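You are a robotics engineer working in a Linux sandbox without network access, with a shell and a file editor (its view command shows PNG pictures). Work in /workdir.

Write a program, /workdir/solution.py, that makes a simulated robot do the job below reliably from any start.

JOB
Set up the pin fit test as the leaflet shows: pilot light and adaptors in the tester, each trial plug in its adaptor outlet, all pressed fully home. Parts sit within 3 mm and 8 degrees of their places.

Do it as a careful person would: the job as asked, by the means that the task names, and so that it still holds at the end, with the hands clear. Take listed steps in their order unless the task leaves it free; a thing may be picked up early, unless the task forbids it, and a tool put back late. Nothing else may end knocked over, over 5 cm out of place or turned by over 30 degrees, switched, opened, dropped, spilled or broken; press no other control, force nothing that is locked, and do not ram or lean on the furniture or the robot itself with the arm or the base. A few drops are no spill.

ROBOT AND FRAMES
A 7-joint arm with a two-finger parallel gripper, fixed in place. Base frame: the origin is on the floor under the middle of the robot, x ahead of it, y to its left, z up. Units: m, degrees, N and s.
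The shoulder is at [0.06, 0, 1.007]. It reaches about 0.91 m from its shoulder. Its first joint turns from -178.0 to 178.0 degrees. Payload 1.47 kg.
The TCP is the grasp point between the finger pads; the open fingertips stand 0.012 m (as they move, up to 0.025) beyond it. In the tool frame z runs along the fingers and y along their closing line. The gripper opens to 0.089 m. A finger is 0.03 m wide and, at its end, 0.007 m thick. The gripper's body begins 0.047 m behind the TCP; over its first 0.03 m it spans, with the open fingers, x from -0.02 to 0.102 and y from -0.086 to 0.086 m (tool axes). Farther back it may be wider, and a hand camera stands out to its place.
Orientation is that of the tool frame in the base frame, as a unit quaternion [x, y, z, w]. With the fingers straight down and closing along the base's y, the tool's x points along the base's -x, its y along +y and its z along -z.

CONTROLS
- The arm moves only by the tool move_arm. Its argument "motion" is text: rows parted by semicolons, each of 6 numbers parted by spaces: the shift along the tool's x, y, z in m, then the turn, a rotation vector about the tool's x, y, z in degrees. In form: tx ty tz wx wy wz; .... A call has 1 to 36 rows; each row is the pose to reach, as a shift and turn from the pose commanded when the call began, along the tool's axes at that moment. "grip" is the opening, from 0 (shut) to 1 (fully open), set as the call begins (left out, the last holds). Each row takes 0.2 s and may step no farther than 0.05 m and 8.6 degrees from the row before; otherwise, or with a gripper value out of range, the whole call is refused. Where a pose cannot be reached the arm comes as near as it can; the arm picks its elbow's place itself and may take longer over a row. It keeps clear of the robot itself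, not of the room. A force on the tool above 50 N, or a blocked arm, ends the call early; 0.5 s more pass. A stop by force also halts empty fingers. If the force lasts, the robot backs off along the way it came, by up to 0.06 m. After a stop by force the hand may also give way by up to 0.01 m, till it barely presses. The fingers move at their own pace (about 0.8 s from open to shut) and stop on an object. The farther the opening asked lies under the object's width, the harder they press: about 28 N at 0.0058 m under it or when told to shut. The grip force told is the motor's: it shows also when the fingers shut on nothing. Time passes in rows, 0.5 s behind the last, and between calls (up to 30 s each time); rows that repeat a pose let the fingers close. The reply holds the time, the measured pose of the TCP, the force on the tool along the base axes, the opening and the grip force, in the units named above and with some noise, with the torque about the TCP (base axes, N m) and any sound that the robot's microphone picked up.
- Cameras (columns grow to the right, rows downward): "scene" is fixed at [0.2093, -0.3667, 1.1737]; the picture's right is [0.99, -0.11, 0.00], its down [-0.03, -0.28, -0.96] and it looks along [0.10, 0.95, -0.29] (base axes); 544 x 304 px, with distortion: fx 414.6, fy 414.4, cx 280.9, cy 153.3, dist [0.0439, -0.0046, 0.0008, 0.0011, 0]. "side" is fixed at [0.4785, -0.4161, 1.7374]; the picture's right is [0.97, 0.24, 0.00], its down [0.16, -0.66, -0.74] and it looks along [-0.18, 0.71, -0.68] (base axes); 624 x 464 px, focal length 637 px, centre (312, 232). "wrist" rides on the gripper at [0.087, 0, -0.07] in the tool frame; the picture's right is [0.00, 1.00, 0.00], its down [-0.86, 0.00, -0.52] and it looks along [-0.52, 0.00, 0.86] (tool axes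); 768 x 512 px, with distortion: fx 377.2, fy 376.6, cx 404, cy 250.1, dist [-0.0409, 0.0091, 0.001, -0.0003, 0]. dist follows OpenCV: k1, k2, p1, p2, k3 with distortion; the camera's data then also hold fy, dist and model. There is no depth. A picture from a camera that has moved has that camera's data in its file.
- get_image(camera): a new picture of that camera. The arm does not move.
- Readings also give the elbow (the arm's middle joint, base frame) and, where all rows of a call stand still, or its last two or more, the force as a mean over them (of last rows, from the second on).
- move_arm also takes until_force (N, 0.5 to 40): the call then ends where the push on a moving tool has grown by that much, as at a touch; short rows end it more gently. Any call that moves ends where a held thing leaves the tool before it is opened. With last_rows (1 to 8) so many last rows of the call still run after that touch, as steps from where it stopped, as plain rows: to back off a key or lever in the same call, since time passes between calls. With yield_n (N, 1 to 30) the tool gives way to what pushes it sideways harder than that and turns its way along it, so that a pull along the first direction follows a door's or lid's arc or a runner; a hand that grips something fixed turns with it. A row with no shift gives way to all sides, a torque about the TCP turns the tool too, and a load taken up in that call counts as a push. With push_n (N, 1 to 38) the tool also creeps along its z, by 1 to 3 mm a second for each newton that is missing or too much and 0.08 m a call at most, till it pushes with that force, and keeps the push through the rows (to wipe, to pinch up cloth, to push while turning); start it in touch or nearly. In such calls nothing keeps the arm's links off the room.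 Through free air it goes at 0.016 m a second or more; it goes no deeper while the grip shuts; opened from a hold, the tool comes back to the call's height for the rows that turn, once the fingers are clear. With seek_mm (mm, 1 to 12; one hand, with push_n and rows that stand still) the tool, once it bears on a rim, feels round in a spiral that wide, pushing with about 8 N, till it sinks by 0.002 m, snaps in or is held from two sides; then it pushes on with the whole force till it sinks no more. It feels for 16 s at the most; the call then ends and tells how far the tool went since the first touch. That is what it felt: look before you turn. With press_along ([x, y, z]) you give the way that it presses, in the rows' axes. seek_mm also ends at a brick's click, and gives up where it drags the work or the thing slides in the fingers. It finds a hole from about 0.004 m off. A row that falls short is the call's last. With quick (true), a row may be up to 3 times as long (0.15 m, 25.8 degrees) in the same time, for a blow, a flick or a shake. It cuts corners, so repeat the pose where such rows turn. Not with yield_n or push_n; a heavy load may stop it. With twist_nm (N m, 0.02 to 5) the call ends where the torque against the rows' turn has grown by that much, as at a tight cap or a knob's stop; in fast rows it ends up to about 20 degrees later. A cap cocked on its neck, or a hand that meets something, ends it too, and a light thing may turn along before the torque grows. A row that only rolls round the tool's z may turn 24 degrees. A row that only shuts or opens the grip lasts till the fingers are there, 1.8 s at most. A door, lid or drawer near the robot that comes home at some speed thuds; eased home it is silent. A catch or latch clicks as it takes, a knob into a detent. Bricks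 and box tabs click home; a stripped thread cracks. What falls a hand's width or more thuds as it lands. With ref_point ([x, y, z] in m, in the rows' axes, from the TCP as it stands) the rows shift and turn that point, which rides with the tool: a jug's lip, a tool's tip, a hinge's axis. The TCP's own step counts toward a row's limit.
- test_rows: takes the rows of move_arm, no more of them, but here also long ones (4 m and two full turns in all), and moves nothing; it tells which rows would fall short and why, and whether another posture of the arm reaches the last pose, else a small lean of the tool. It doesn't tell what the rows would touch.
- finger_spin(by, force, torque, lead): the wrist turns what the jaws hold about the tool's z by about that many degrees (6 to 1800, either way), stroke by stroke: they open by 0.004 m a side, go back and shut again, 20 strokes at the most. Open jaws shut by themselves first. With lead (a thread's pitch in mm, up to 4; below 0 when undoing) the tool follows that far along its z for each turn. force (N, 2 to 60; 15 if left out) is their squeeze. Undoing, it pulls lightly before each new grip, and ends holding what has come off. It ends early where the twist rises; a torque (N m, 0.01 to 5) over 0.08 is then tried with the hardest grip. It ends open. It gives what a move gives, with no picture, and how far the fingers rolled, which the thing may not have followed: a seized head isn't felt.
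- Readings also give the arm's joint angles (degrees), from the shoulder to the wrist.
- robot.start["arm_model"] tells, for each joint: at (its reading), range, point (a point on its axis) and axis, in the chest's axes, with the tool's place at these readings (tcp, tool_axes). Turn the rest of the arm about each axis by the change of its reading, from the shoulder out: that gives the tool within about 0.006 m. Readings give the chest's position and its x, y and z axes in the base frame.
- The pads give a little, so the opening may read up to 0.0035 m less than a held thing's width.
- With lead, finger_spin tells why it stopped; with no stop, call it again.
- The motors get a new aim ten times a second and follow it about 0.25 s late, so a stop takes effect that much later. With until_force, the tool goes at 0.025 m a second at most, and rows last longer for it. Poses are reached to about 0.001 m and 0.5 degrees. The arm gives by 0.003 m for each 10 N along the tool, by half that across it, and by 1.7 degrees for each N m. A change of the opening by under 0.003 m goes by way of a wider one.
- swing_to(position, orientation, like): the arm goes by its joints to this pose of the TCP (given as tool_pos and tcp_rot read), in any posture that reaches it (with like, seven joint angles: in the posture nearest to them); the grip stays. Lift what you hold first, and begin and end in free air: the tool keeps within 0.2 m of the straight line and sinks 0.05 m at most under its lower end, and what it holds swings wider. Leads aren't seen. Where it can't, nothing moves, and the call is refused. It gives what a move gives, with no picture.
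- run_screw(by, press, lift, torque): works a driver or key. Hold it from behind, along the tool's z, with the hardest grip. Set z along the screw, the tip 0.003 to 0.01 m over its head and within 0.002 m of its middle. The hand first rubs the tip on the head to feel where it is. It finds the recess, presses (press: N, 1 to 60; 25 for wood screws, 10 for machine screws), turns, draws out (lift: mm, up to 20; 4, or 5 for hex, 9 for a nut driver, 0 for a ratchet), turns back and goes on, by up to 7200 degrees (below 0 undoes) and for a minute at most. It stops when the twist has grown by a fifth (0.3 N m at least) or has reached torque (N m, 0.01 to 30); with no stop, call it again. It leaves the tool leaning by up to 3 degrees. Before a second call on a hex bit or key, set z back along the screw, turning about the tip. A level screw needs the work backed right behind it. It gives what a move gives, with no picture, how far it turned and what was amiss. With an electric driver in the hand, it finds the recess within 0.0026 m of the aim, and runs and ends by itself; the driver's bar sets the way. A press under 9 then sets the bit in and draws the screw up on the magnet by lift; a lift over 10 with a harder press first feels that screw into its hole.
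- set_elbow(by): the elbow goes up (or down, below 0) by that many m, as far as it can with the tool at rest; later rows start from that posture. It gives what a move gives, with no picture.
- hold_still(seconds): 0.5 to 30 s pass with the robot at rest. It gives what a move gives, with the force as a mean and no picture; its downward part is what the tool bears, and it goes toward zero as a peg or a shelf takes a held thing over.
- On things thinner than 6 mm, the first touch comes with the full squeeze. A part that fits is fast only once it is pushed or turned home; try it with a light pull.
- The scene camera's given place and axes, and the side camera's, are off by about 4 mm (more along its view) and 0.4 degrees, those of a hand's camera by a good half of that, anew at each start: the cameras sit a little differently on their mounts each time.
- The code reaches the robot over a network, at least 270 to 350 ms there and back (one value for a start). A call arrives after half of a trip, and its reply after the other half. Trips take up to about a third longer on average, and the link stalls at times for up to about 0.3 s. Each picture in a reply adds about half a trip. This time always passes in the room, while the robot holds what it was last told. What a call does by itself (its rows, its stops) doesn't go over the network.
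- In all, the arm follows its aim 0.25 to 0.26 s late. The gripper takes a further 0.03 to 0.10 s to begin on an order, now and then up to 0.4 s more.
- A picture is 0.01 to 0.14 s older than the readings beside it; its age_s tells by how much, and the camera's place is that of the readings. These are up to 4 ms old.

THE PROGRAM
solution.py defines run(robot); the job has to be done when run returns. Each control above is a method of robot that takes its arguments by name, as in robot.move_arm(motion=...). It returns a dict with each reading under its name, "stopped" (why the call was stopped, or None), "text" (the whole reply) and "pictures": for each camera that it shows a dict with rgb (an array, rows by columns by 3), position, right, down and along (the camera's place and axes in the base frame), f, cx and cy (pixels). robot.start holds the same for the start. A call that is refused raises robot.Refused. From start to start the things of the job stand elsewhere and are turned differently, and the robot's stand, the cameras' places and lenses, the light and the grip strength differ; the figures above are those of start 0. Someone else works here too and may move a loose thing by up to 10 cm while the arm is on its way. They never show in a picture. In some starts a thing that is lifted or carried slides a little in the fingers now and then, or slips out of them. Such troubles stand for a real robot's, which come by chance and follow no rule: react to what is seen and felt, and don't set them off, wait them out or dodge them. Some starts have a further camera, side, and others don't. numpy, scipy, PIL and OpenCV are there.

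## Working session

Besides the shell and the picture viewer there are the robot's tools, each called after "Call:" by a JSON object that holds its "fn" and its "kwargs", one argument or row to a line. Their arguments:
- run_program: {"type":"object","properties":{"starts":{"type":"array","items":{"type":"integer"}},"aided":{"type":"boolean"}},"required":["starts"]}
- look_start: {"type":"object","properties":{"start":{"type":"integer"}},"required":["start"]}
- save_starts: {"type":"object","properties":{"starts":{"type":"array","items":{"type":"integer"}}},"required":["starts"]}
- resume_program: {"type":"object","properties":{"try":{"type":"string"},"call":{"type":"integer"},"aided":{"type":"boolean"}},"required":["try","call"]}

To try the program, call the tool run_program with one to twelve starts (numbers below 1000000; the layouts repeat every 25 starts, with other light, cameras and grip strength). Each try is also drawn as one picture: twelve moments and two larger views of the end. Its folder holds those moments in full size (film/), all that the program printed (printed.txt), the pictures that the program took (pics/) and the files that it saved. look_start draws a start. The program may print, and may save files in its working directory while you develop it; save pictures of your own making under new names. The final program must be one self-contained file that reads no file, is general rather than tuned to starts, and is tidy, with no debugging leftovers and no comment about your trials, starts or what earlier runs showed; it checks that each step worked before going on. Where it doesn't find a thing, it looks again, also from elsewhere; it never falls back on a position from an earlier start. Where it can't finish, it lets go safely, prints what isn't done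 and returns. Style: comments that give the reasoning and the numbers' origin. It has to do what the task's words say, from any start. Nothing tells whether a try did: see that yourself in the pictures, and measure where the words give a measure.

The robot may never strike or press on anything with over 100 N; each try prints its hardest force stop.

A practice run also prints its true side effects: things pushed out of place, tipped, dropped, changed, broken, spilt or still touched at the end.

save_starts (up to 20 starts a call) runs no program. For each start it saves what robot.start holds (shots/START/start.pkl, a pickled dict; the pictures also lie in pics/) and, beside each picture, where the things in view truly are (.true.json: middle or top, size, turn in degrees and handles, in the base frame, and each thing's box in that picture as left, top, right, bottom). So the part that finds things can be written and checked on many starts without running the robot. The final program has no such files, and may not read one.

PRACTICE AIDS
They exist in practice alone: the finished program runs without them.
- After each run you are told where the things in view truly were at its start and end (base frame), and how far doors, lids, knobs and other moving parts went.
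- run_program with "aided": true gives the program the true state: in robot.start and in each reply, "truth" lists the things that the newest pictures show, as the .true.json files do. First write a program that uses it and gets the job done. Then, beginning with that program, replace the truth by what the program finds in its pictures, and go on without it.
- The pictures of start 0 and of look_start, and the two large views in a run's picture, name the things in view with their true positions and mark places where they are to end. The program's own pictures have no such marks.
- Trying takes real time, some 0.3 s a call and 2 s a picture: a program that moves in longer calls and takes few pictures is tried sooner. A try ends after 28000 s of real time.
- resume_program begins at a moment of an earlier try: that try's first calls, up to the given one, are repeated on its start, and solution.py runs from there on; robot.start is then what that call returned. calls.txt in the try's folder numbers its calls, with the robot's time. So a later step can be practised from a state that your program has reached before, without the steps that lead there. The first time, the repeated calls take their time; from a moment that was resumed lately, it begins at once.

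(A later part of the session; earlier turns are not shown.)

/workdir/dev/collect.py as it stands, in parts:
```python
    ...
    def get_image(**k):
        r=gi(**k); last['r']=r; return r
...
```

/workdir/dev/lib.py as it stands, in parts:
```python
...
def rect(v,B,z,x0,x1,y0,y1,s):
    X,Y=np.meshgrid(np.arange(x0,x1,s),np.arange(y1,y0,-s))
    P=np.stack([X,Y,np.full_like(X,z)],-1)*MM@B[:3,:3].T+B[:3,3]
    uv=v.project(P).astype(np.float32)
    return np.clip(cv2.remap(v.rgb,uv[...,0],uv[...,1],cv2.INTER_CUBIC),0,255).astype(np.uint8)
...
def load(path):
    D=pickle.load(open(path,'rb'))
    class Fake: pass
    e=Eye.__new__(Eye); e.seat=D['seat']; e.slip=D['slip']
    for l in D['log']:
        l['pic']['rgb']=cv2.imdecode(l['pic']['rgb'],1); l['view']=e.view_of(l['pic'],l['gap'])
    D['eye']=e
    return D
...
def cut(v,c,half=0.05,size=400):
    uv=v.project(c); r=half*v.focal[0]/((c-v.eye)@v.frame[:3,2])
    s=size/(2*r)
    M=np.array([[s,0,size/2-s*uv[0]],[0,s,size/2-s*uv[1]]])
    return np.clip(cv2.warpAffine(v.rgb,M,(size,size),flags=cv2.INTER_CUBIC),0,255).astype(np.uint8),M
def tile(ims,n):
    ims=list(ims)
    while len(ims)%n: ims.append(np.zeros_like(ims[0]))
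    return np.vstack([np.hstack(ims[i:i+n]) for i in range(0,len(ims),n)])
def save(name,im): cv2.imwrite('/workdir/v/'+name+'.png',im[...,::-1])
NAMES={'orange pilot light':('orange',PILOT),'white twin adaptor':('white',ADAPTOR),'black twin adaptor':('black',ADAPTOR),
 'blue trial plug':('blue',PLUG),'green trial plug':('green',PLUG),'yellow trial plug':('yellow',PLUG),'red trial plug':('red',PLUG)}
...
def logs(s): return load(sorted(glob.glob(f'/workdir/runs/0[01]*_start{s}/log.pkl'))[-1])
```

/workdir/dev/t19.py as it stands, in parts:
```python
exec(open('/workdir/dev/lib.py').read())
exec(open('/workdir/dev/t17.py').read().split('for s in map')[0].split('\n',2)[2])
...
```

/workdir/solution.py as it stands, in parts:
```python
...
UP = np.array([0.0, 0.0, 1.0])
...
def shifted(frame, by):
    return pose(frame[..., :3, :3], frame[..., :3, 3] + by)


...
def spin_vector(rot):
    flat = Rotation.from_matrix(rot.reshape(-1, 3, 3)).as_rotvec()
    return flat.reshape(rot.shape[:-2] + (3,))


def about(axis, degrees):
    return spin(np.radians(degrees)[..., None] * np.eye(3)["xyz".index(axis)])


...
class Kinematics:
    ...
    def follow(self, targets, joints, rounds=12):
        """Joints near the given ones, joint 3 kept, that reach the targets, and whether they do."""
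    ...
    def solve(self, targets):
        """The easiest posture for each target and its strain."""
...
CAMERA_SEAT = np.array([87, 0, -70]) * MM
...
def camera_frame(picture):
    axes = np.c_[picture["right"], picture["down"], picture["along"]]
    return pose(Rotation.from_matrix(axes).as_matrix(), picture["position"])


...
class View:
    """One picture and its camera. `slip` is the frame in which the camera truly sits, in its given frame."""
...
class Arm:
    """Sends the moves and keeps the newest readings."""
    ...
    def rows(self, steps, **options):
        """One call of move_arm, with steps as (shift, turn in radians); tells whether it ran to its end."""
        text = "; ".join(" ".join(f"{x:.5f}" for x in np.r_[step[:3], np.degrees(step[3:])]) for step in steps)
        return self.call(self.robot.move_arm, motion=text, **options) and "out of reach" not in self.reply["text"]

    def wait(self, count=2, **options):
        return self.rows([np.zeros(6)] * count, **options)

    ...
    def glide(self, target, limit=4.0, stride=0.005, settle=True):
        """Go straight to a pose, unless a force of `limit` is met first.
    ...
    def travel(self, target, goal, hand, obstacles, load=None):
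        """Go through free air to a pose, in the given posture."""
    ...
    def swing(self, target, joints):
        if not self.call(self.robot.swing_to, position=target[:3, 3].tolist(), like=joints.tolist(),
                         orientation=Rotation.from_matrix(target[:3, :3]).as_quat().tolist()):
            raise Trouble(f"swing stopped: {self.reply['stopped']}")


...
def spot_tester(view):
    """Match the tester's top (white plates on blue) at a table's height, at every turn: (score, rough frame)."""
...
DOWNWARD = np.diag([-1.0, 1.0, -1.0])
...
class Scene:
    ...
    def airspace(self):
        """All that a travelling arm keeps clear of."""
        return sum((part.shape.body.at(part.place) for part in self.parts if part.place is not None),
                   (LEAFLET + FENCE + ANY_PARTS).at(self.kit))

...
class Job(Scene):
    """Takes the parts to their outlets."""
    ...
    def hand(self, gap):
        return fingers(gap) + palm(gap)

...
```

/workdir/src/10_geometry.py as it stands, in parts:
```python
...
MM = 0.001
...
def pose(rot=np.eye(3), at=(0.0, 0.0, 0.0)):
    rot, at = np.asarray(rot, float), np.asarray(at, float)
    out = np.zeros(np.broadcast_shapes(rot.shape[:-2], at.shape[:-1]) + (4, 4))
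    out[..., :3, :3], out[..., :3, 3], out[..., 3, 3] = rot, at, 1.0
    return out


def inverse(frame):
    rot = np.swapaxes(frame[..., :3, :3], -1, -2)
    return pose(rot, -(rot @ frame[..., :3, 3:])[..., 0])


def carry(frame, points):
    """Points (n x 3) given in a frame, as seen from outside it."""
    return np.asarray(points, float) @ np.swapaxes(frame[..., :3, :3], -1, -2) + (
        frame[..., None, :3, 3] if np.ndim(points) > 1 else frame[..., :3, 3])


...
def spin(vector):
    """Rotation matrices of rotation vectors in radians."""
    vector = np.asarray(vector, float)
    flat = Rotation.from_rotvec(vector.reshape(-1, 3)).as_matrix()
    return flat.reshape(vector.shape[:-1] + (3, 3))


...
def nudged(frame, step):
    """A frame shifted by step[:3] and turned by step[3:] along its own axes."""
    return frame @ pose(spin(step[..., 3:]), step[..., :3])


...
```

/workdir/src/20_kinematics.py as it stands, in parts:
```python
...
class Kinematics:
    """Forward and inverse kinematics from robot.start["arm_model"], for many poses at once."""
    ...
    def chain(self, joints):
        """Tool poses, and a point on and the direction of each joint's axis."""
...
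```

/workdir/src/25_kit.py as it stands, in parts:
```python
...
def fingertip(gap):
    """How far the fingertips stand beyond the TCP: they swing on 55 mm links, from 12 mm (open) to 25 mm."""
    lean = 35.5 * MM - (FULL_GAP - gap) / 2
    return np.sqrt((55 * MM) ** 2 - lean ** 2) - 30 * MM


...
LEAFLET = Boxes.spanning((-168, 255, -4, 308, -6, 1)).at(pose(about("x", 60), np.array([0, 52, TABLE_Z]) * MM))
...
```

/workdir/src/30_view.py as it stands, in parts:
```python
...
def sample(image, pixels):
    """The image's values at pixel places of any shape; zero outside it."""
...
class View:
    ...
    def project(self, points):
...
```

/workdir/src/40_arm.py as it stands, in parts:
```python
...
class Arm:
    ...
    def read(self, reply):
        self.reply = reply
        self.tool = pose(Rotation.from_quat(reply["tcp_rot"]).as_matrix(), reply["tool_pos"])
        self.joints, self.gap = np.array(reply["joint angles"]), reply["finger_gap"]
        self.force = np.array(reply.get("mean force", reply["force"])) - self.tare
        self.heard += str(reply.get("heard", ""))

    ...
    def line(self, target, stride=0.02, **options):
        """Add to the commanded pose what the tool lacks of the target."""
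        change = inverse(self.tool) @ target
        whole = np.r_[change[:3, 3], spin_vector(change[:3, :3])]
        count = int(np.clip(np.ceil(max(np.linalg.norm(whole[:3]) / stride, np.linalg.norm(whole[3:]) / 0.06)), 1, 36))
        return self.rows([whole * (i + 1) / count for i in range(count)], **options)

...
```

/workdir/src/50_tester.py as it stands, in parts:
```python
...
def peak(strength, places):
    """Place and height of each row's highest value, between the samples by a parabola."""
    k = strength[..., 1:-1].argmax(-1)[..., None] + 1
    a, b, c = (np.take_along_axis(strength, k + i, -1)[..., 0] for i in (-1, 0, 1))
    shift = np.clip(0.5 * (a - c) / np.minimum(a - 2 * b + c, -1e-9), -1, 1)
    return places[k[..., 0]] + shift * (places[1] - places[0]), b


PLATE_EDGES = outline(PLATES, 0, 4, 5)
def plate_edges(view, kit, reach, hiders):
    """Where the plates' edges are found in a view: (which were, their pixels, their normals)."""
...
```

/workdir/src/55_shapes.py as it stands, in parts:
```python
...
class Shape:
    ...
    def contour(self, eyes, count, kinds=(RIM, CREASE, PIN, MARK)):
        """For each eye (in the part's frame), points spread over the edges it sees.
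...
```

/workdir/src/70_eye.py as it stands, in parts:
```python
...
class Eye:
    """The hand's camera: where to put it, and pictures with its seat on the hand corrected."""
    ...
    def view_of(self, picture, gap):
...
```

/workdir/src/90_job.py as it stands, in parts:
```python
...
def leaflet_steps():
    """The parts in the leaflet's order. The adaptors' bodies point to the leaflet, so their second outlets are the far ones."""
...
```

```bash
cd /workdir; for s in 0 4; do grep -v "^  \|Traceback" runs/010_start$s/printed.txt | head -75 | cut -c1-150; echo; done; tail -3 runs/010_start0/calls.txt | cut -c1-200; grep -n -i -B2 -A1 "refus" runs/010_start4/calls.txt | head -20 | cut -c1-260
```

```text
tester score 0.8253024816513062
tester score 0.8299106359481812 152
tester count 1268
== pilot light 50.2
plan outlet 28 30.0 30.0
gone? pilot light 0.6 0.56
pick at [-0.1 -0.2 -0.1] [0.3 0.1 0.5]
gap 28.0 of 27.8 [0.2 0.1 0.2]
yaw 7 [ 3.  5.  6.  7.  9. 17. 30. 32. 23. 13.  8.]
in hand 0.33 0.33 [ 0.5 -0.   0.5] 7.0
first touch [-0.8 -0.  -1.1] [0.3 0.9 0.6]
borne [-0.2  0.9 -1.1] [-0.5  0.6  7.3]
sought [ 1.7 -1.1 -6.8] [-0.4  0.1  7.8] time: 207.9
tool_pos: [0.3405, 0.566, 0.8412]
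tcp_rot: [0.391, 0.888, -0.091, 0.226]
force: [-1.3, 4.7, 5.5]
mean force: [-0.14, 0.25, 7.7]
moment: [0.18, 0.08, 0.13]
finger_gap: 0.028
grasp_force: 27.8
joint angles: [71.2, 51.6, 2.4, 62.4, -26.7, 81.6, -51.9]
elbow: [0.144, 0.2497, 1.1479]
joints a
in [  1.7  -0.8 -10.9] [-0.9 -0.6 12.2] 
press touch [ 0.2 -0.2  5. ] [-0.   0.1 -0.1]
pressed [-0.2 -0.6 -1.2] [ 0.1  0.8 28.8] snap
eased [-0.4 -0.6 -0.8] [ 0.3 -0.   4.7]
== white adaptor 291.1
plan outlet 66 30.0 0.0
gone? white adaptor 0.71 0.74
pick at [ 0.8 -0.3  0.6] [ 0.5 -1.   0.6]
gap 65.6 of 65.8 [ 0.  -0.1  0.2]
in hand 0.57 0.57 [ 2.1 -0.   1.4] 1.3
first touch [ 1.8  0.2 -3.9] [ 1.4 -0.3  1.8]
borne [ 2.   0.3 -5.2] [ 0.2 -1.   3.9]
in [  2.2   0.4 -11.3] [-0.2 -0.8 11.6] 
press touch [ 0.6 -0.4  4.6] [0.2 0.2 0. ]
pressed [ 0.2 -1.  -0.3] [ 0.8 -0.5 29.2] snap
eased [-0.  -2.2 -0.2] [-0.4  0.2  4. ]
== black adaptor 505.8
plan outlet 36 17.0 15.0
gone? black adaptor 0.46 0.59
pick at [ 1.  -0.5 -1.2] [-0.5  0.   0.5]
gap 35.9 of 35.9 [-0.2 -0.  -0.1]
in hand 0.56 0.49 [-3.5  0.   1.7] 2.7
first touch [-0.1 -0.3 -4.3] [ 0.3 -0.4 -0.8]
borne [-0.3 -0.5 -5.2] [-2.4 -2.1  3.1]
in [ -0.8  -1.4 -13.9] [ 0.3 -0.2 10.9] 
press touch [-1.  -0.5  4.5] [-0.8  0.3  1.4]
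pressed [-1.3 -1.1 -0.3] [ 0.3  1.1 29.6] snap
eased [-1.8 -1.9 -0.2] [-0.2 -0.9  3.5]
== blue plug 718.1
plan ground 27 15.0 15.0
gone? blue plug 0.7 0.58
pick at [ 0.  -1.2  0.1] [ 0.6  0.4 -0.2]
gap 27.5 of 27.3 [0.1 0.2 1. ]
in hand 0.42 0.42 [ 0.1 -0.   0.4] 0.3
laid [0.5 0.2 0.9] [ 0.6 -0.3  0.6]
plan outlet 27 59.0 30.0
gone? blue plug 0.7 0.55
pick at [-0.6 -1.6  0.7] [0.2 0.3 0.5]
gap 27.5 of 27.3 [0.2 0.  0.4]
in hand 0.44 0.36 [-0.7 -0.   3.4] 1.0
first touch [-1.1  0.4 -1.4] [ 0.2 -0.3  1. ]
borne [-0.1  0.8 -1.7] [-0.2 -0.8  7.8]
sought [  3.1   0.8 -12. ] [-0.2 -0.6  7.1] time: 969.2
tool_pos: [0.3035, 0.6213, 0.8627]
tcp_rot: [-0.368, 0.887, 0.116, 0.253]
force: [0.7, -0.4, 0.7]
mean force: [-0.13, -0.38, 7.01]
moment: [0.04, -0.01, 0.05]
finger_gap: 0.0275
grasp_force: 28.0
joint angles: [69.7, 29.7, -0.9, 105.3, -37.7, 18.3, -122.7]
elbow: [0.1267, 0.1772, 1.2354]

tester score 0.8171479105949402
tester score 0.8195415139198303 152
tester count 1148
== pilot light 53.1
plan outlet 28 30.0 30.0
gone? pilot light 0.44 0.53
pick at [ 0.2 -0.2  0.1] [-0.3  0.7 -0.8]
gap 27.9 of 27.8 [ 0.1  0.4 -0.1]
yaw -15 [19. 26. 22. 14.  7.  4.  2.  2.  4.  3.  4.]
in hand 0.32 0.22 [-3.7  0.   4.4] 15.0
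first touch [ 0.4  1.  -2.5] [0.2 0.1 0.8]
borne [ 0.5  0.7 -2.6] [ 0.1 -0.6  6.8]
sought [ 3.9 -5.  -4.6] [0.2 0.6 8. ] time: 218.2
tool_pos: [0.5157, 0.4612, 0.8448]
tcp_rot: [0.285, 0.924, -0.067, 0.245]
force: [0.9, 4.9, 7.9]
mean force: [0.13, 0.46, 7.64]
moment: [0.2, -0.05, -0.09]
finger_gap: 0.0279
grasp_force: 27.9
joint angles: [53.5, 41.3, 1.0, 81.9, -35.2, 60.2, -72.7]
elbow: [0.1969, 0.1844, 1.193]
joints
in [ 3.9 -4.7 -4.8] [-0.5 -0.2 12.7] 
the pilot light did not go in
yaw -3 [ 6.  7. 12. 19. 24. 23. 16.  8.  5.  3.  2.]
in hand 0.38 0.38 [0.4 0.  0.2] 3.0
first touch [-0.9 -0.3 -2.6] [-0.6 -0.6  1.2]
borne [-0.  -0.1 -2.8] [0.5 0.2 7.3]
sought [ 2.5 -7.5 -2.8] [-0.2 -0.1  8. ] time: 290.4
tool_pos: [0.514, 0.4585, 0.8469]
tcp_rot: [0.23, 0.938, -0.064, 0.252]
force: [0.9, -2.9, 7.9]
mean force: [-0.06, 0.16, 7.79]
moment: [-0.19, -0.02, -0.04]
finger_gap: 0.0279
grasp_force: 28.5
joint angles: [51.8, 38.9, 2.9, 86.2, -38.7, 57.1, -76.3]
elbow: [0.197, 0.1784, 1.2034]
join
the pilot light did not go in
yaw -1 [ 8. 10. 11. 17. 24. 27. 22. 13.  7.  4.  3.]
in hand 0.39 0.39 [0.2 0.  0. ] 1.2
first touch [-0.7  0.4 -3. ] [-0.4 -0.2  1.2]
borne [ 0.5  0.9 -3. ] [-0.6 -0.2  7.6]
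sought [ 2.2 -5.1 -3.8] [ 0.4 -0.   7.9] time: 359.5
tool_pos: [0.5135, 0.4608, 0.846]
tcp_rot: [0.224, 0.937, -0.049, 0.265]
force: [6.5, 5.1, 7.0]
mean force: [0.3, 0.06, 7.59]
moment: [0.28, -0.23, -0.03]
finger_gap: 0.0279
grasp_force: 27.8
joint angles: [53.3, 37.9, 1.0, 88.5, -39.8, 53.8, -74.8]
elbow: [0.1942, 0.1768, 1.2058]
joints
the pilot light did not go in
yaw 1 [ 9.  9. 11. 15. 22. 26. 22. 14.  7.  4.  3.]
in hand 0.4 0.4 [ 0.1  0.  -0.1] 1.3
yaw -1 [ 6.  6.  9. 15. 22. 26. 21. 14.  9.  6.  3.]
in hand 0.36 0.36 [-0.1  0.  -0.2] 1.0
laid [ 0.9 -0.3 -1.7] [ 0.4  0.6 -0.8]
plan outlet 28 29.0 30.0
gone? pilot light 0.41 0.51
pick at [ 0.  -0.7 -0.5] [ 0.  -0.2  0. ]
gap 28.2 of 27.8 [-0.2 -0.1  0.3]
yaw 9 [13. 14. 12. 11.  5.  9. 16. 21. 22. 16. 10.]
in hand 0.29 0.29 [-0.1  0.  -0.3] 9.1
first touch [-0.1 -0.9 -0.7] [-0.5 -0.1  0.8]
borne [-0.5 -0.4 -0.8] [-0.8 -0.9  8.3]
sought [ 1.5 -5.8 -6.8] [-0.5  0.6  7.7] time: 532.6
tool_pos: [0.5199, 0.4558, 0.8403]
tcp_rot: [0.846, -0.456, -0.24, -0.135]
force: [0.0, 0.4, 0.4]
mean force: [-0.36, 0.31, 7.65]

903 1412.1 s swing_to
904 1413.2 s move_arm
905 1413.7 s get_image
```

```bash
cd /workdir; cat >> dev/lib.py <<'EOF'
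def trace(path):
    D=pickle.load(open(path+'/trace.pkl','rb'))
    e=Eye.__new__(Eye); e.seat=D['seat']; e.slip=D['slip']; D['eye']=e
    def view(i):
        l=D['log'][i]; return e.view_of(dict(l['pic'],rgb=cv2.imdecode(l['pic']['rgb'],1)),l['gap'])
    D['view']=view
    return D
PARTS={p.name:p for p in leaflet_steps()}
def draw(im,M,v,shape,P,col):
    at,out,kind,_=shape.contour(carry(inverse(P),v.eye)[None],200)
    for p in v.project(carry(P,at[0]))@M[:,:2].T+M[:,2]: cv2.circle(im,(int(round(p[0]*4)),int(round(p[1]*4))),3,col,-1,cv2.LINE_AA,2)
EOF
cat > dev/t20.py <<'EOF'
exec(open('/workdir/dev/lib.py').read())
ims=[]
for r,keep in (('010_start0',(0,1,2,4)),('010_start4',(0,5,6,7))):
    D=trace('runs/'+r); H=[i for i,l in enumerate(D['log']) if l['tag']=='hand']
    for i in [H[k] for k in keep]:
        l=D['log'][i]; v=D['view'](i-1); shape=PARTS[l['name']].shape
        a,b=v.tool@inverse(l['before']),v.tool@inverse(l['after'])
        im,M=cut(v,carry(a,shape.middle),0.042,380); draw(im,M,v,shape,a,(255,0,255)); draw(im,M,v,shape,b,(0,255,0)); ims.append(im)
save('a',tile(ims,4))
EOF
python dev/t20.py; grep -n -i "refus" runs/010_start4/calls.txt | head -3; ls runs/010_start4
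```

```text
calls.txt
film
film.png
pics
printed.txt
solution.py
trace.pkl
```

View /workdir/v/a.png

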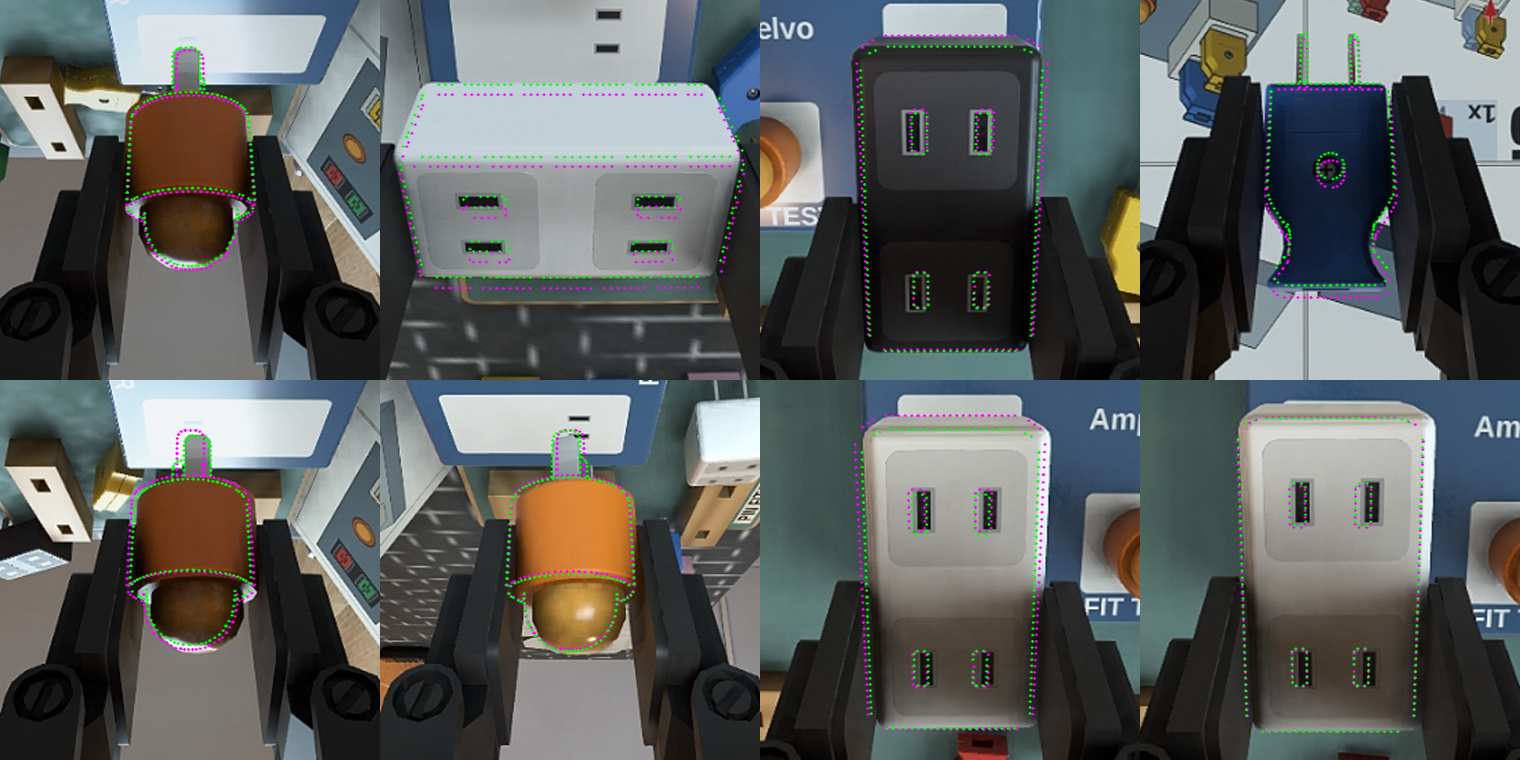

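```bash
cd /workdir; cat > dev/t21.py <<'EOF'
exec(open('/workdir/dev/lib.py').read())
from scipy.optimize import least_squares
for s in map(int,sys.argv[1].split(',')):
    D=logs(s); K=D['kit']; kin=Kinematics(D['start']); seat=D['seat']; F=pickle.load(open(f'dev/fit{s}.pkl','rb'))
    hid=sum((NAMES[n][1].solid.at(F[n]) for n in F),LEAFLET.at(K))
    L=[]
    for l in D['log']:
        m=plate_edges(l['view'],K,4,hid)
        if m[0].sum()>40: L.append((l['view'],np.array(l['q']),m,l['tag']))
    Q=np.array([l[1] for l in L]); T,P,A=kin.chain(Q)
    def misses(x,model):
        out=[]; Kf=nudged(K,x[:6]); pts=carry(Kf,PLATE_EDGES[0])
        for k,(v,q,(good,found,normal),tag) in enumerate(L):
            E=np.eye(4)
            if model:
                d=x[12:19].copy()
                if model>1:
                    lev=np.cross(A[k],(T[k,:3,3]-0.15*T[k,:3,2])-P[k])[:,2]; d=d+x[19:26]*lev
                w=d@A[k]; t=(d[:,None]*np.cross(P[k],A[k])).sum(0); E=pose(spin(w),t)
            v.frame=E@v.given@nudged(D['slip'],x[6:12]); v.eye=v.frame[:3,3]
            out.append(np.sum((v.project(pts)-found)*normal,1)[good])
        return np.concatenate(out)
    txt='%2d n%d'%(s,len(L))
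    for model in (0,1,2):
        n=(12,19,26)[model]; pri=np.r_[1,1,1,1e2,1e2,1,[100]*3,[60]*3,[100]*7,[50]*7][:n]
        r=least_squares(lambda x:np.r_[misses(x,model),pri*x],np.zeros(n),loss='soft_l1',f_scale=0.5,x_scale=1e-3)
        m=misses(r.x,model); sl=seat@nudged(D['slip'],r.x[6:12])
        tcp=carry(seat@D['slip']@inverse(sl),np.array([0,0,0.015]))-[0,0,0.015]
        txt+=' | %.3f tcp %s'%(np.median(np.abs(m)),(tcp*1e3).round(1))
        if model==1: txt+=' dq %s'%np.degrees(r.x[12:19]).round(2)
    print(txt,flush=True)
EOF
export OMP_NUM_THREADS=1 OPENBLAS_NUM_THREADS=1
(python dev/t21.py 0,1,2,3 > /tmp/a.txt 2>&1 &  python dev/t21.py 4,5,6,7 > /tmp/b.txt 2>&1; wait); cat /tmp/a.txt /tmp/b.txt
```

```text
 0 n20 | 0.144 tcp [ 0.   0.1 -0.2] | 0.122 tcp [ 0.2  0.  -0.3] dq [-1.8   0.13 -0.01 -0.05  0.01  0.02  0.88] | 0.119 tcp [ 0.2  0.  -0.1]
 1 n19 | 0.257 tcp [ 0.  -0.  -0.2] | 0.152 tcp [ 0.1  0.  -0.8] dq [-0.99  0.09  0.01 -0.04 -0.06  0.01  1.64] | 0.151 tcp [ 0.1  0.  -0.9]
 2 n19 | 0.201 tcp [-0.1  0.   0.1] | 0.192 tcp [0.1 0.  0.4] dq [-0.01  0.08  0.01  0.01  0.01  0.01  0.11] | 0.188 tcp [0.2 0.  0.5]
 3 n17 | 0.195 tcp [-0.1 -0.  -0.1] | 0.167 tcp [ 0.1 -0.1  0.2] dq [ 0.05  0.23 -0.05 -0.13 -0.03  0.04 -0.12] | 0.166 tcp [ 0.2 -0.1  0.1]
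 4 n20 | 0.278 tcp [-0.  -0.2 -0.2] | 0.183 tcp [ 0.2 -0.1 -0.1] dq [ 0.08  0.02 -0.13  0.03 -0.01 -0.   -0.01] | 0.181 tcp [ 0.2 -0.1 -0.6]
 5 n19 | 0.225 tcp [ 0.1  0.  -0. ] | 0.204 tcp [ 0.3 -0.  -0.2] dq [ 0.63 -0.01 -0.02 -0.01  0.02  0.05 -1.78] | 0.202 tcp [ 0.2 -0.  -0.3]
 6 n20 | 0.170 tcp [-0.1  0.1  0.1] | 0.171 tcp [-0.  0.  0.] dq [ 0.08  0.04  0.01  0.07  0.   -0.02  0.06] | 0.153 tcp [ 0.  -0.   0.7]
 7 n19 | 0.194 tcp [-0.1  0.2  0.2] | 0.157 tcp [-0.1  0.3 -0.3] dq [-0.25  0.04 -0.05 -0.    0.01  0.02  1.71] | 0.148 tcp [-0.2  0.3 -0.2]
```

```bash
cd /workdir; cat > dev/t22.py <<'EOF'
exec(open('/workdir/dev/lib.py').read())
ims=[]
for s in (0,4,1):
    D=logs(s); vs=[l['view'] for l in D['log']]; v=vs[0]
    m=np.mean([w.rgb for w in vs[:11]],0); v.rgb=np.clip(m*1.8,0,255).astype(np.float32)
    # rectify on the fingers' +x face (tool x = 15 mm): columns y, rows z
    B=v.tool@pose(np.c_[[0,1,0],[0,0,1],[1,0,0]],[0.015,0,0])
    im=rect(v,B,0,-70,70,-25,22,0.1); 
    for y in (-v.gap/2*1e3,v.gap/2*1e3): cv2.line(im,(int(round((y+70)/0.1)),0),(int(round((y+70)/0.1)),470),(255,0,255),1)
    z=fingertip(v.gap)*1e3; cv2.line(im,(0,int((22-z)/0.1)),(1400,int((22-z)/0.1)),(255,0,255),1)
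    ims.append(np.hstack([im[:330,100:400],im[:330,1000:1300]])); print(v.gap)
save('a',tile(ims,2))
EOF
python dev/t22.py
```

```text
0.0886
0.0888
0.0887
```

View /workdir/v/a.png

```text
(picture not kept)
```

```bash
cd /workdir; ls src runs | head -50; cat > dev/t23.py <<'EOF'
exec(open('/workdir/dev/lib.py').read())
def finger_shift(views,W=52.5,Z=11.5):
    view=views[0]; mean=np.mean([v.rgb.mean(-1) for v in views],0,dtype=np.float32)
    marks=[((15,s*W,z),(0,s,0)) for s in (-1,1) for z in np.arange(-2,9.)]+[((15,s*(W-y),Z),(0,0,1)) for s in (-1,1) for y in np.arange(1.5,5,0.5)]
    pts,out=(np.array(c,float) for c in zip(*marks)); pts*=MM; shift=np.zeros(3); R=view.tool[:3,:3]
    for reach in (4,1.5,1.5):
        places=np.linspace(-reach,reach,41)*MM
        prof=sample(mean,view.project(carry(view.tool,(pts+shift)[:,None]+places[:,None]*out[:,None])))
        off,h=peak(ndimage.gaussian_filter1d(prof,0.3*MM/(places[1]-places[0]),order=1),places)
        eye=carry(inverse(view.tool),view.eye); ray=pts+shift-eye
        slope=out-np.outer(np.sum(out*ray,1)/ray[:,0],[1,0,0])
        step=np.linalg.lstsq(slope,off,rcond=None)[0]; shift=shift+step
    return shift,np.std(off-slope@step),h.min()
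S=[]
for s in (0,1,2,3,4,5,6,7,8,9,10,11,16):
    D=logs(s); vs=[l['view'] for l in D['log']]
    a,r,h=finger_shift(vs[:10]); b,_,_=finger_shift(vs[10:]); S.append(a)
    print(s,(a*1e3).round(2),(b*1e3).round(2),'res %.2f'%(r*1e3),'h %.1f'%h,'cam',(carry(pose(at=-a),(D['seat']@D['slip'])[:3,3])*1e3).round(1),'given',(D['seat'][:3,3]*1e3).round(1))
print(np.mean(S,0)*1e3,np.std(S,0)*1e3)
EOF
python dev/t23.py
```

```text
runs:
003_start1
004_start0
005_start0
006_start0
007_start0
008_start3
009_start0
009_start1
009_start10
009_start11
009_start16
009_start2
009_start4
009_start5
009_start6
009_start7
009_start8
009_start9
010_start0
010_start4

src:
10_geometry.py
20_kinematics.py
25_kit.py
30_view.py
40_arm.py
50_tester.py
55_shapes.py
60_parts.py
70_eye.py
75_plan.py
90_job.py
0 [ 0.69 -0.72 -0.97] [ 0.67 -0.72 -0.96] res 0.03 h 4.4 cam [ 82.4  -1.1 -69.3] given [ 88.   -1.  -69.9]
1 [ 0.02 -0.63 -0.56] [ 0.   -0.62 -0.56] res 0.03 h 3.6 cam [ 87.7  -0.4 -70.5] given [ 86.2  -0.9 -70.5]
2 [-2.11  0.78 -0.32] [-2.16  0.78 -0.3 ] res 0.08 h 3.1 cam [ 85.4  -1.2 -70.3] given [ 84.1   0.6 -70.6]
3 [-1.01 -1.52 -0.19] [-1.03 -1.52 -0.17] res 0.03 h 3.0 cam [ 86.2  -1.7 -73.2] given [ 85.   -1.5 -70.4]
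4 [-0.53  1.25 -0.61] [-0.54  1.25 -0.62] res 0.18 h 4.1 cam [ 85.7  -0.8 -72. ] given [ 85.5   1.3 -70.4]
5 [ 0.73 -0.23 -0.72] [ 0.72 -0.23 -0.74] res 0.04 h 3.0 cam [ 85.2   0.6 -67.7] given [ 87.   -0.4 -70.6]
6 [-0.31 -1.14 -0.2 ] [-0.33 -1.14 -0.19] res 0.02 h 3.5 cam [ 86.5   2.  -71.2] given [ 86.   -1.2 -70.5]
7 [-2.31  0.77 -0.38] [-2.34  0.77 -0.36] res 0.06 h 4.9 cam [ 86.9  -1.  -68.2] given [ 84.1   0.6 -70.4]
8 [-1.79  0.83 -0.88] [-1.8   0.83 -0.92] res 0.05 h 3.1 cam [ 85.6   3.4 -68.4] given [ 84.4   0.8 -70.8]
9 [-1.15 -1.17 -0.9 ] [-1.18 -1.16 -0.9 ] res 0.05 h 2.6 cam [ 87.5   0.5 -70.8] given [ 85.1  -1.  -70.8]
10 [-1.61 -0.84 -0.47] [-1.64 -0.84 -0.47] res 0.03 h 3.9 cam [ 86.1   0.3 -72.8] given [ 84.8  -0.9 -70.6]
11 [-1.39 -0.85 -0.2 ] [-1.39 -0.84 -0.21] res 0.05 h 3.9 cam [ 85.8   0.9 -71.2] given [ 84.7  -0.7 -70.6]
16 [-1.3  -1.56 -0.38] [-1.34 -1.55 -0.38] res 0.03 h 2.5 cam [ 89.1   0.3 -69.3] given [ 85.1  -1.5 -70.6]
[-0.9289 -0.3859 -0.522 ] [0.9493 0.9324 0.2655]
```

```bash
cd /workdir; cat > dev/exp1.py <<'EOF'


def run(robot):
    np.set_printoptions(suppress=True, precision=1, linewidth=200)
    job = Job(Arm(robot)); arm = job.arm
    _, kit = max((spot_tester(View(p)) for p in robot.start["pictures"].values()), key=lambda f: f[0])
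    job.kit = kit
    print({k: robot.start[k] for k in ("tool_pos", "tcp_rot")}, robot.start["pictures"]["wrist"]["position"])
    for k, (x, y, lean, head, roll) in enumerate([(0, -80, 0, 0, 0), (0, -80, 0, 0, 90), (0, -80, 0, 0, -90), (-200, -80, 40, 90, 0), (200, -80, 40, 90, 180), (150, -80, 60, 30, 0), (-150, -100, 30, 180, 90)]):
        rot = kit[:3, :3] @ about("z", head) @ about("y", -lean) @ about("z", roll) @ DOWNWARD
        T = pose(rot, carry(kit, np.array([x, y, 190]) * MM))
        q, strain = arm.kin.solve(T)
        if not np.isfinite(strain[0]): continue
        try: arm.travel(T, q[0], job.hand(arm.gap), job.airspace())
        except Trouble as t: print(t); continue
        e0 = (arm.tool - T)[:3, 3] / MM
        arm.wait(1)
        cam = camera_frame(robot.get_image(camera="wrist")["pictures"]["wrist"])
        d = cam[:3, 3] - carry(arm.tool, CAMERA_SEAT)
        print(k, "swing err", e0, "then", (arm.tool - T)[:3, 3] / MM, "cam diff base", d / MM, "tool", d @ rot / MM, "rot", np.degrees(spin_vector((inverse(arm.tool) @ cam)[:3, :3] @ job.eye.seat[:3, :3].T)).round(2).tolist())
        if k in (0, 3, 5):
            G = shifted(T, -0.06 * UP)
            arm.glide(G, settle=False); txt = ""
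            for i in range(12):
                txt += " %s" % ((arm.tool - G)[:3, 3] / MM).round(1); arm.line(G, until_force=3)
            print("   integ", txt)
            txt = ""
            for dz in (0.0, -0.002, -0.004, -0.012, -0.024):
                H = shifted(G, dz * UP); t0 = arm.reply["time"]
                try: arm.swing(H, arm.kin.follow(H[None], arm.joints[None])[0][0]); txt += " %s %.1fs" % (((arm.tool - H)[:3, 3] / MM).round(1), arm.reply["time"] - t0)
                except Trouble as t: txt += " " + str(t)
            print("   swings", txt)
            txt = ""
            for i in range(5):
                H = shifted(H, -0.002 * UP); arm.rows([np.r_[-0.002 * UP @ rot, 0, 0, 0]]); txt += " %s" % ((arm.tool - H)[:3, 3] / MM).round(1)
            print("   open loop", txt)
EOF
cat src/*.py dev/exp1.py > solution.py; cat > dev/quiet.md <<'EOF'
EOF
rm dev/quiet.md
```

```text
(no output)
```

Call:
{"fn": "run_program", "kwargs": {
  "starts": [2]
}}

```text
start 2: the program ran to its end; ended at 139 s after 111 calls; force stops 0; side effects: none; picture: runs/011_start2/film.png
truly, at the start (base frame, m): orange pilot light middle [0.319, 0.686, 0.786], turned -80.0 degrees; white twin adaptor middle [0.358, 0.589, 0.785], turned 19.0 degrees; black twin adaptor middle [0.567, 0.361, 0.78], turned 41.0 degrees; blue trial plug middle [0.409, 0.632, 0.77], turned -30.0 degrees; green trial plug middle [0.567, 0.201, 0.779], turned 22.0 degrees; yellow trial plug middle [0.617, 0.275, 0.77], turned -27.0 degrees; red trial plug middle [0.238, 0.688, 0.779], turned 154.0 degrees; pin fit test work board middle [0.459, 0.474, 0.765], turned -45.0 degrees; pin fit tester middle [0.493, 0.508, 0.78], turned -45.0 degrees; pin fit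 test leaflet middle [0.632, 0.587, 0.883], turned -45.0 degrees
truly, at the end (base frame, m): orange pilot light middle [0.319, 0.686, 0.786], turned -80.0 degrees; white twin adaptor middle [0.358, 0.589, 0.785], turned 19.0 degrees; black twin adaptor middle [0.567, 0.361, 0.78], turned 41.0 degrees; blue trial plug middle [0.409, 0.632, 0.77], turned -30.0 degrees; green trial plug middle [0.567, 0.201, 0.779], turned 22.0 degrees; yellow trial plug middle [0.617, 0.275, 0.77], turned -27.0 degrees; red trial plug middle [0.238, 0.688, 0.779], turned 154.0 degrees; pin fit tester middle [0.493, 0.508, 0.78], turned -45.0 degrees; pin fit test work board middle [0.459, 0.474, 0.765], turned -45.0 degrees; pink plug pack middle [0.15, 0.702, 0.759], turned -45.0 degrees; blue fuse pack middle [0.199, 0.751, 0.759], turned -45.0 degrees; yellow clip pack middle [0.249, 0.801, 0.759], turned -45.0 degrees; pin fit test leaflet middle [0.632, 0.587, 0.883], turned -45.0 degrees; white sample box inner wall middle [0.146, 0.804, 0.751], turned to 0.0 degrees (shut 90.0, open 0.0); white sample box wall top middle [0.128, 0.822, 0.751], turned to -0.0 degrees (shut 90.0, open 0.0); white sample box left front ear middle [0.046, 0.772, 0.751], turned to -0.0 degrees (shut 90.0, open 0.0)
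truly, parts that move: white sample box inner wall turns from 90 (shut) to 0 (open) degrees: 0 at the start, 0 to 0 on the way, 0 at the end; white sample box wall top turns from 90 (shut) to 0 (open) degrees: -0 at the start, -0 to -0 on the way, -0 at the end; white sample box left front ear turns from 90 (shut) to 0 (open) degrees: -0 at the start, -0 to -0 on the way, -0 at the end; white sample box front wall turns from 90 (shut) to 0 (open) degrees: -0 at the start, -0 to -0 on the way, -0 at the end
{'tool_pos': [0.4033, 0.3439, 1.0771], 'tcp_rot': [0.0, 1.0, 0.0, 0.0]} [0.3 0.3 1.1]
0 swing err [-0.2  0.3 -0.1] then [-0.1 -0.2  0.2] cam diff base [ 2.9 -0.4  0.8] tool [-2.3  1.7 -0.8] rot [-0.02, -0.02, 0.03]
   integ  [-0.8 -0.4  0.7] [ 0.4  0.1 -0.3] [ 0.3 -0.  -0.1] [-1.   0.7 -0.2] [ 0.2 -0.   0.3] [ 0.4 -0.1  0.3] [-0.3 -0.5  0. ] [ 0.2 -0.2  0.2] [-0.6  0.9 -0.9] [-0.3 -0.1  0.5] [0.9 0.2 0.5] [-0.1 -0.1  0.5]
   swings  [-0.1  0.1  0.3] 1.1s [-0.1 -0.1  0.1] 1.1s [-0.1 -0.2 -0.2] 1.1s [0.2 0.4 0.2] 1.1s [-0.2  0.2  0.5] 1.1s
   open loop  [-0.1  0.1 -0.2] [-0.1  0.3 -0.1] [-0.2  0.2  0.1] [-0.2  0.3 -0.1] [-0.3  0.6 -0.1]
1 swing err [ 0.1 -0.3  0.2] then [-0.1 -0.1  0.1] cam diff base [2.5 1.4 0.9] tool [-2.8 -0.8 -0.9] rot [0.03, -0.02, 0.08]
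2 swing err [-0.2  0.1 -0.1] then [-0.3  0.2  0. ] cam diff base [ 0.9 -0.8  0.9] tool [ 0.1  1.2 -0.9] rot [-0.02, 0.06, 0.07]
3 swing err [-0.1 -0.3  0.2] then [ 0.  -0.2  0.4] cam diff base [2.5 1.3 1.5] tool [-3.  -0.9  0.6] rot [-0.01, 0.09, -0.02]
   integ  [-0.4 -0.8  0. ] [0.7 1.  0.8] [-0.1 -0.8 -0.6] [-0.4 -0.4  0.6] [-0.3  0.5 -0.1] [ 0.1 -0.5 -0.4] [ 0.1 -0.5 -0.4] [-0.4  0.5  0.9] [ 1.1  0.1 -0.1] [ 0.2 -0.6 -0.4] [-0.3  0.4 -0.2] [-0.1  0.2 -0.2]
   swings  [ 0.1 -0.5 -0.3] 1.1s [ 0.  -0.3 -0.3] 1.2s [-0.1 -0.4 -0.4] 1.1s [-0.2 -0.3  0.2] 1.1s [ 0.  -0.5  0.5] 1.1s
   open loop  [-0.1 -0.4  0. ] [-0.2 -0.5  0.9] [-0.2 -0.4  0.4] [-0.3  0.2  0.2] [-0.3  0.8 -0.2]
4 swing err [-0.2 -0.1  0.2] then [-0.1 -0.1  0.2] cam diff base [ 0.9 -0.3 -0.3] tool [0.1 0.8 0.5] rot [0.06, 0.04, -0.05]
5 swing err [0.3 0.6 0.2] then [ 0.2  0.3 -0.2] cam diff base [2.3 0.3 1.9] tool [-2.7  0.9  0.9] rot [0.02, -0.01, -0.0]
   integ  [ 0.3 -0.4  0.9] [ 0.  -0.2 -0.2] [ 0.1 -0.3 -0.1] [ 0.1 -0.3 -0.1] [-0.5  0.9 -0.6] [ 0.9 -0.1  0.3] [ 0.2 -0.4  0.3] [-0.1 -0.5 -0.7] [-0.4  0.9  0.3] [ 0.  -0.5  0.2] [ 1.1 -0.3  0.5] [-0.8  0.9 -1.3]
   swings  [-0.6  0.4  0.1] 1.1s [-0.2  0.2  0.1] 1.1s [-0.3  0.3  0. ] 1.1s [-0.4  0.3  0.2] 1.1s [-0.1 -0.4  0.3] 1.1s
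   open loop  [-0.5  0.1 -0.1] [-0.4  0.2  1.1] [-0.5  0.2  0. ] [-0.2 -0.8  0.5] [ 0.1 -0.8  0.4]
6 swing err [-0.   0.3  0.3] then [-0.   0.2  0. ] cam diff base [ 1.  -0.4  0.5] tool [ 0.4  0.6 -1. ] rot [-0.02, -0.0, 0.03]
```

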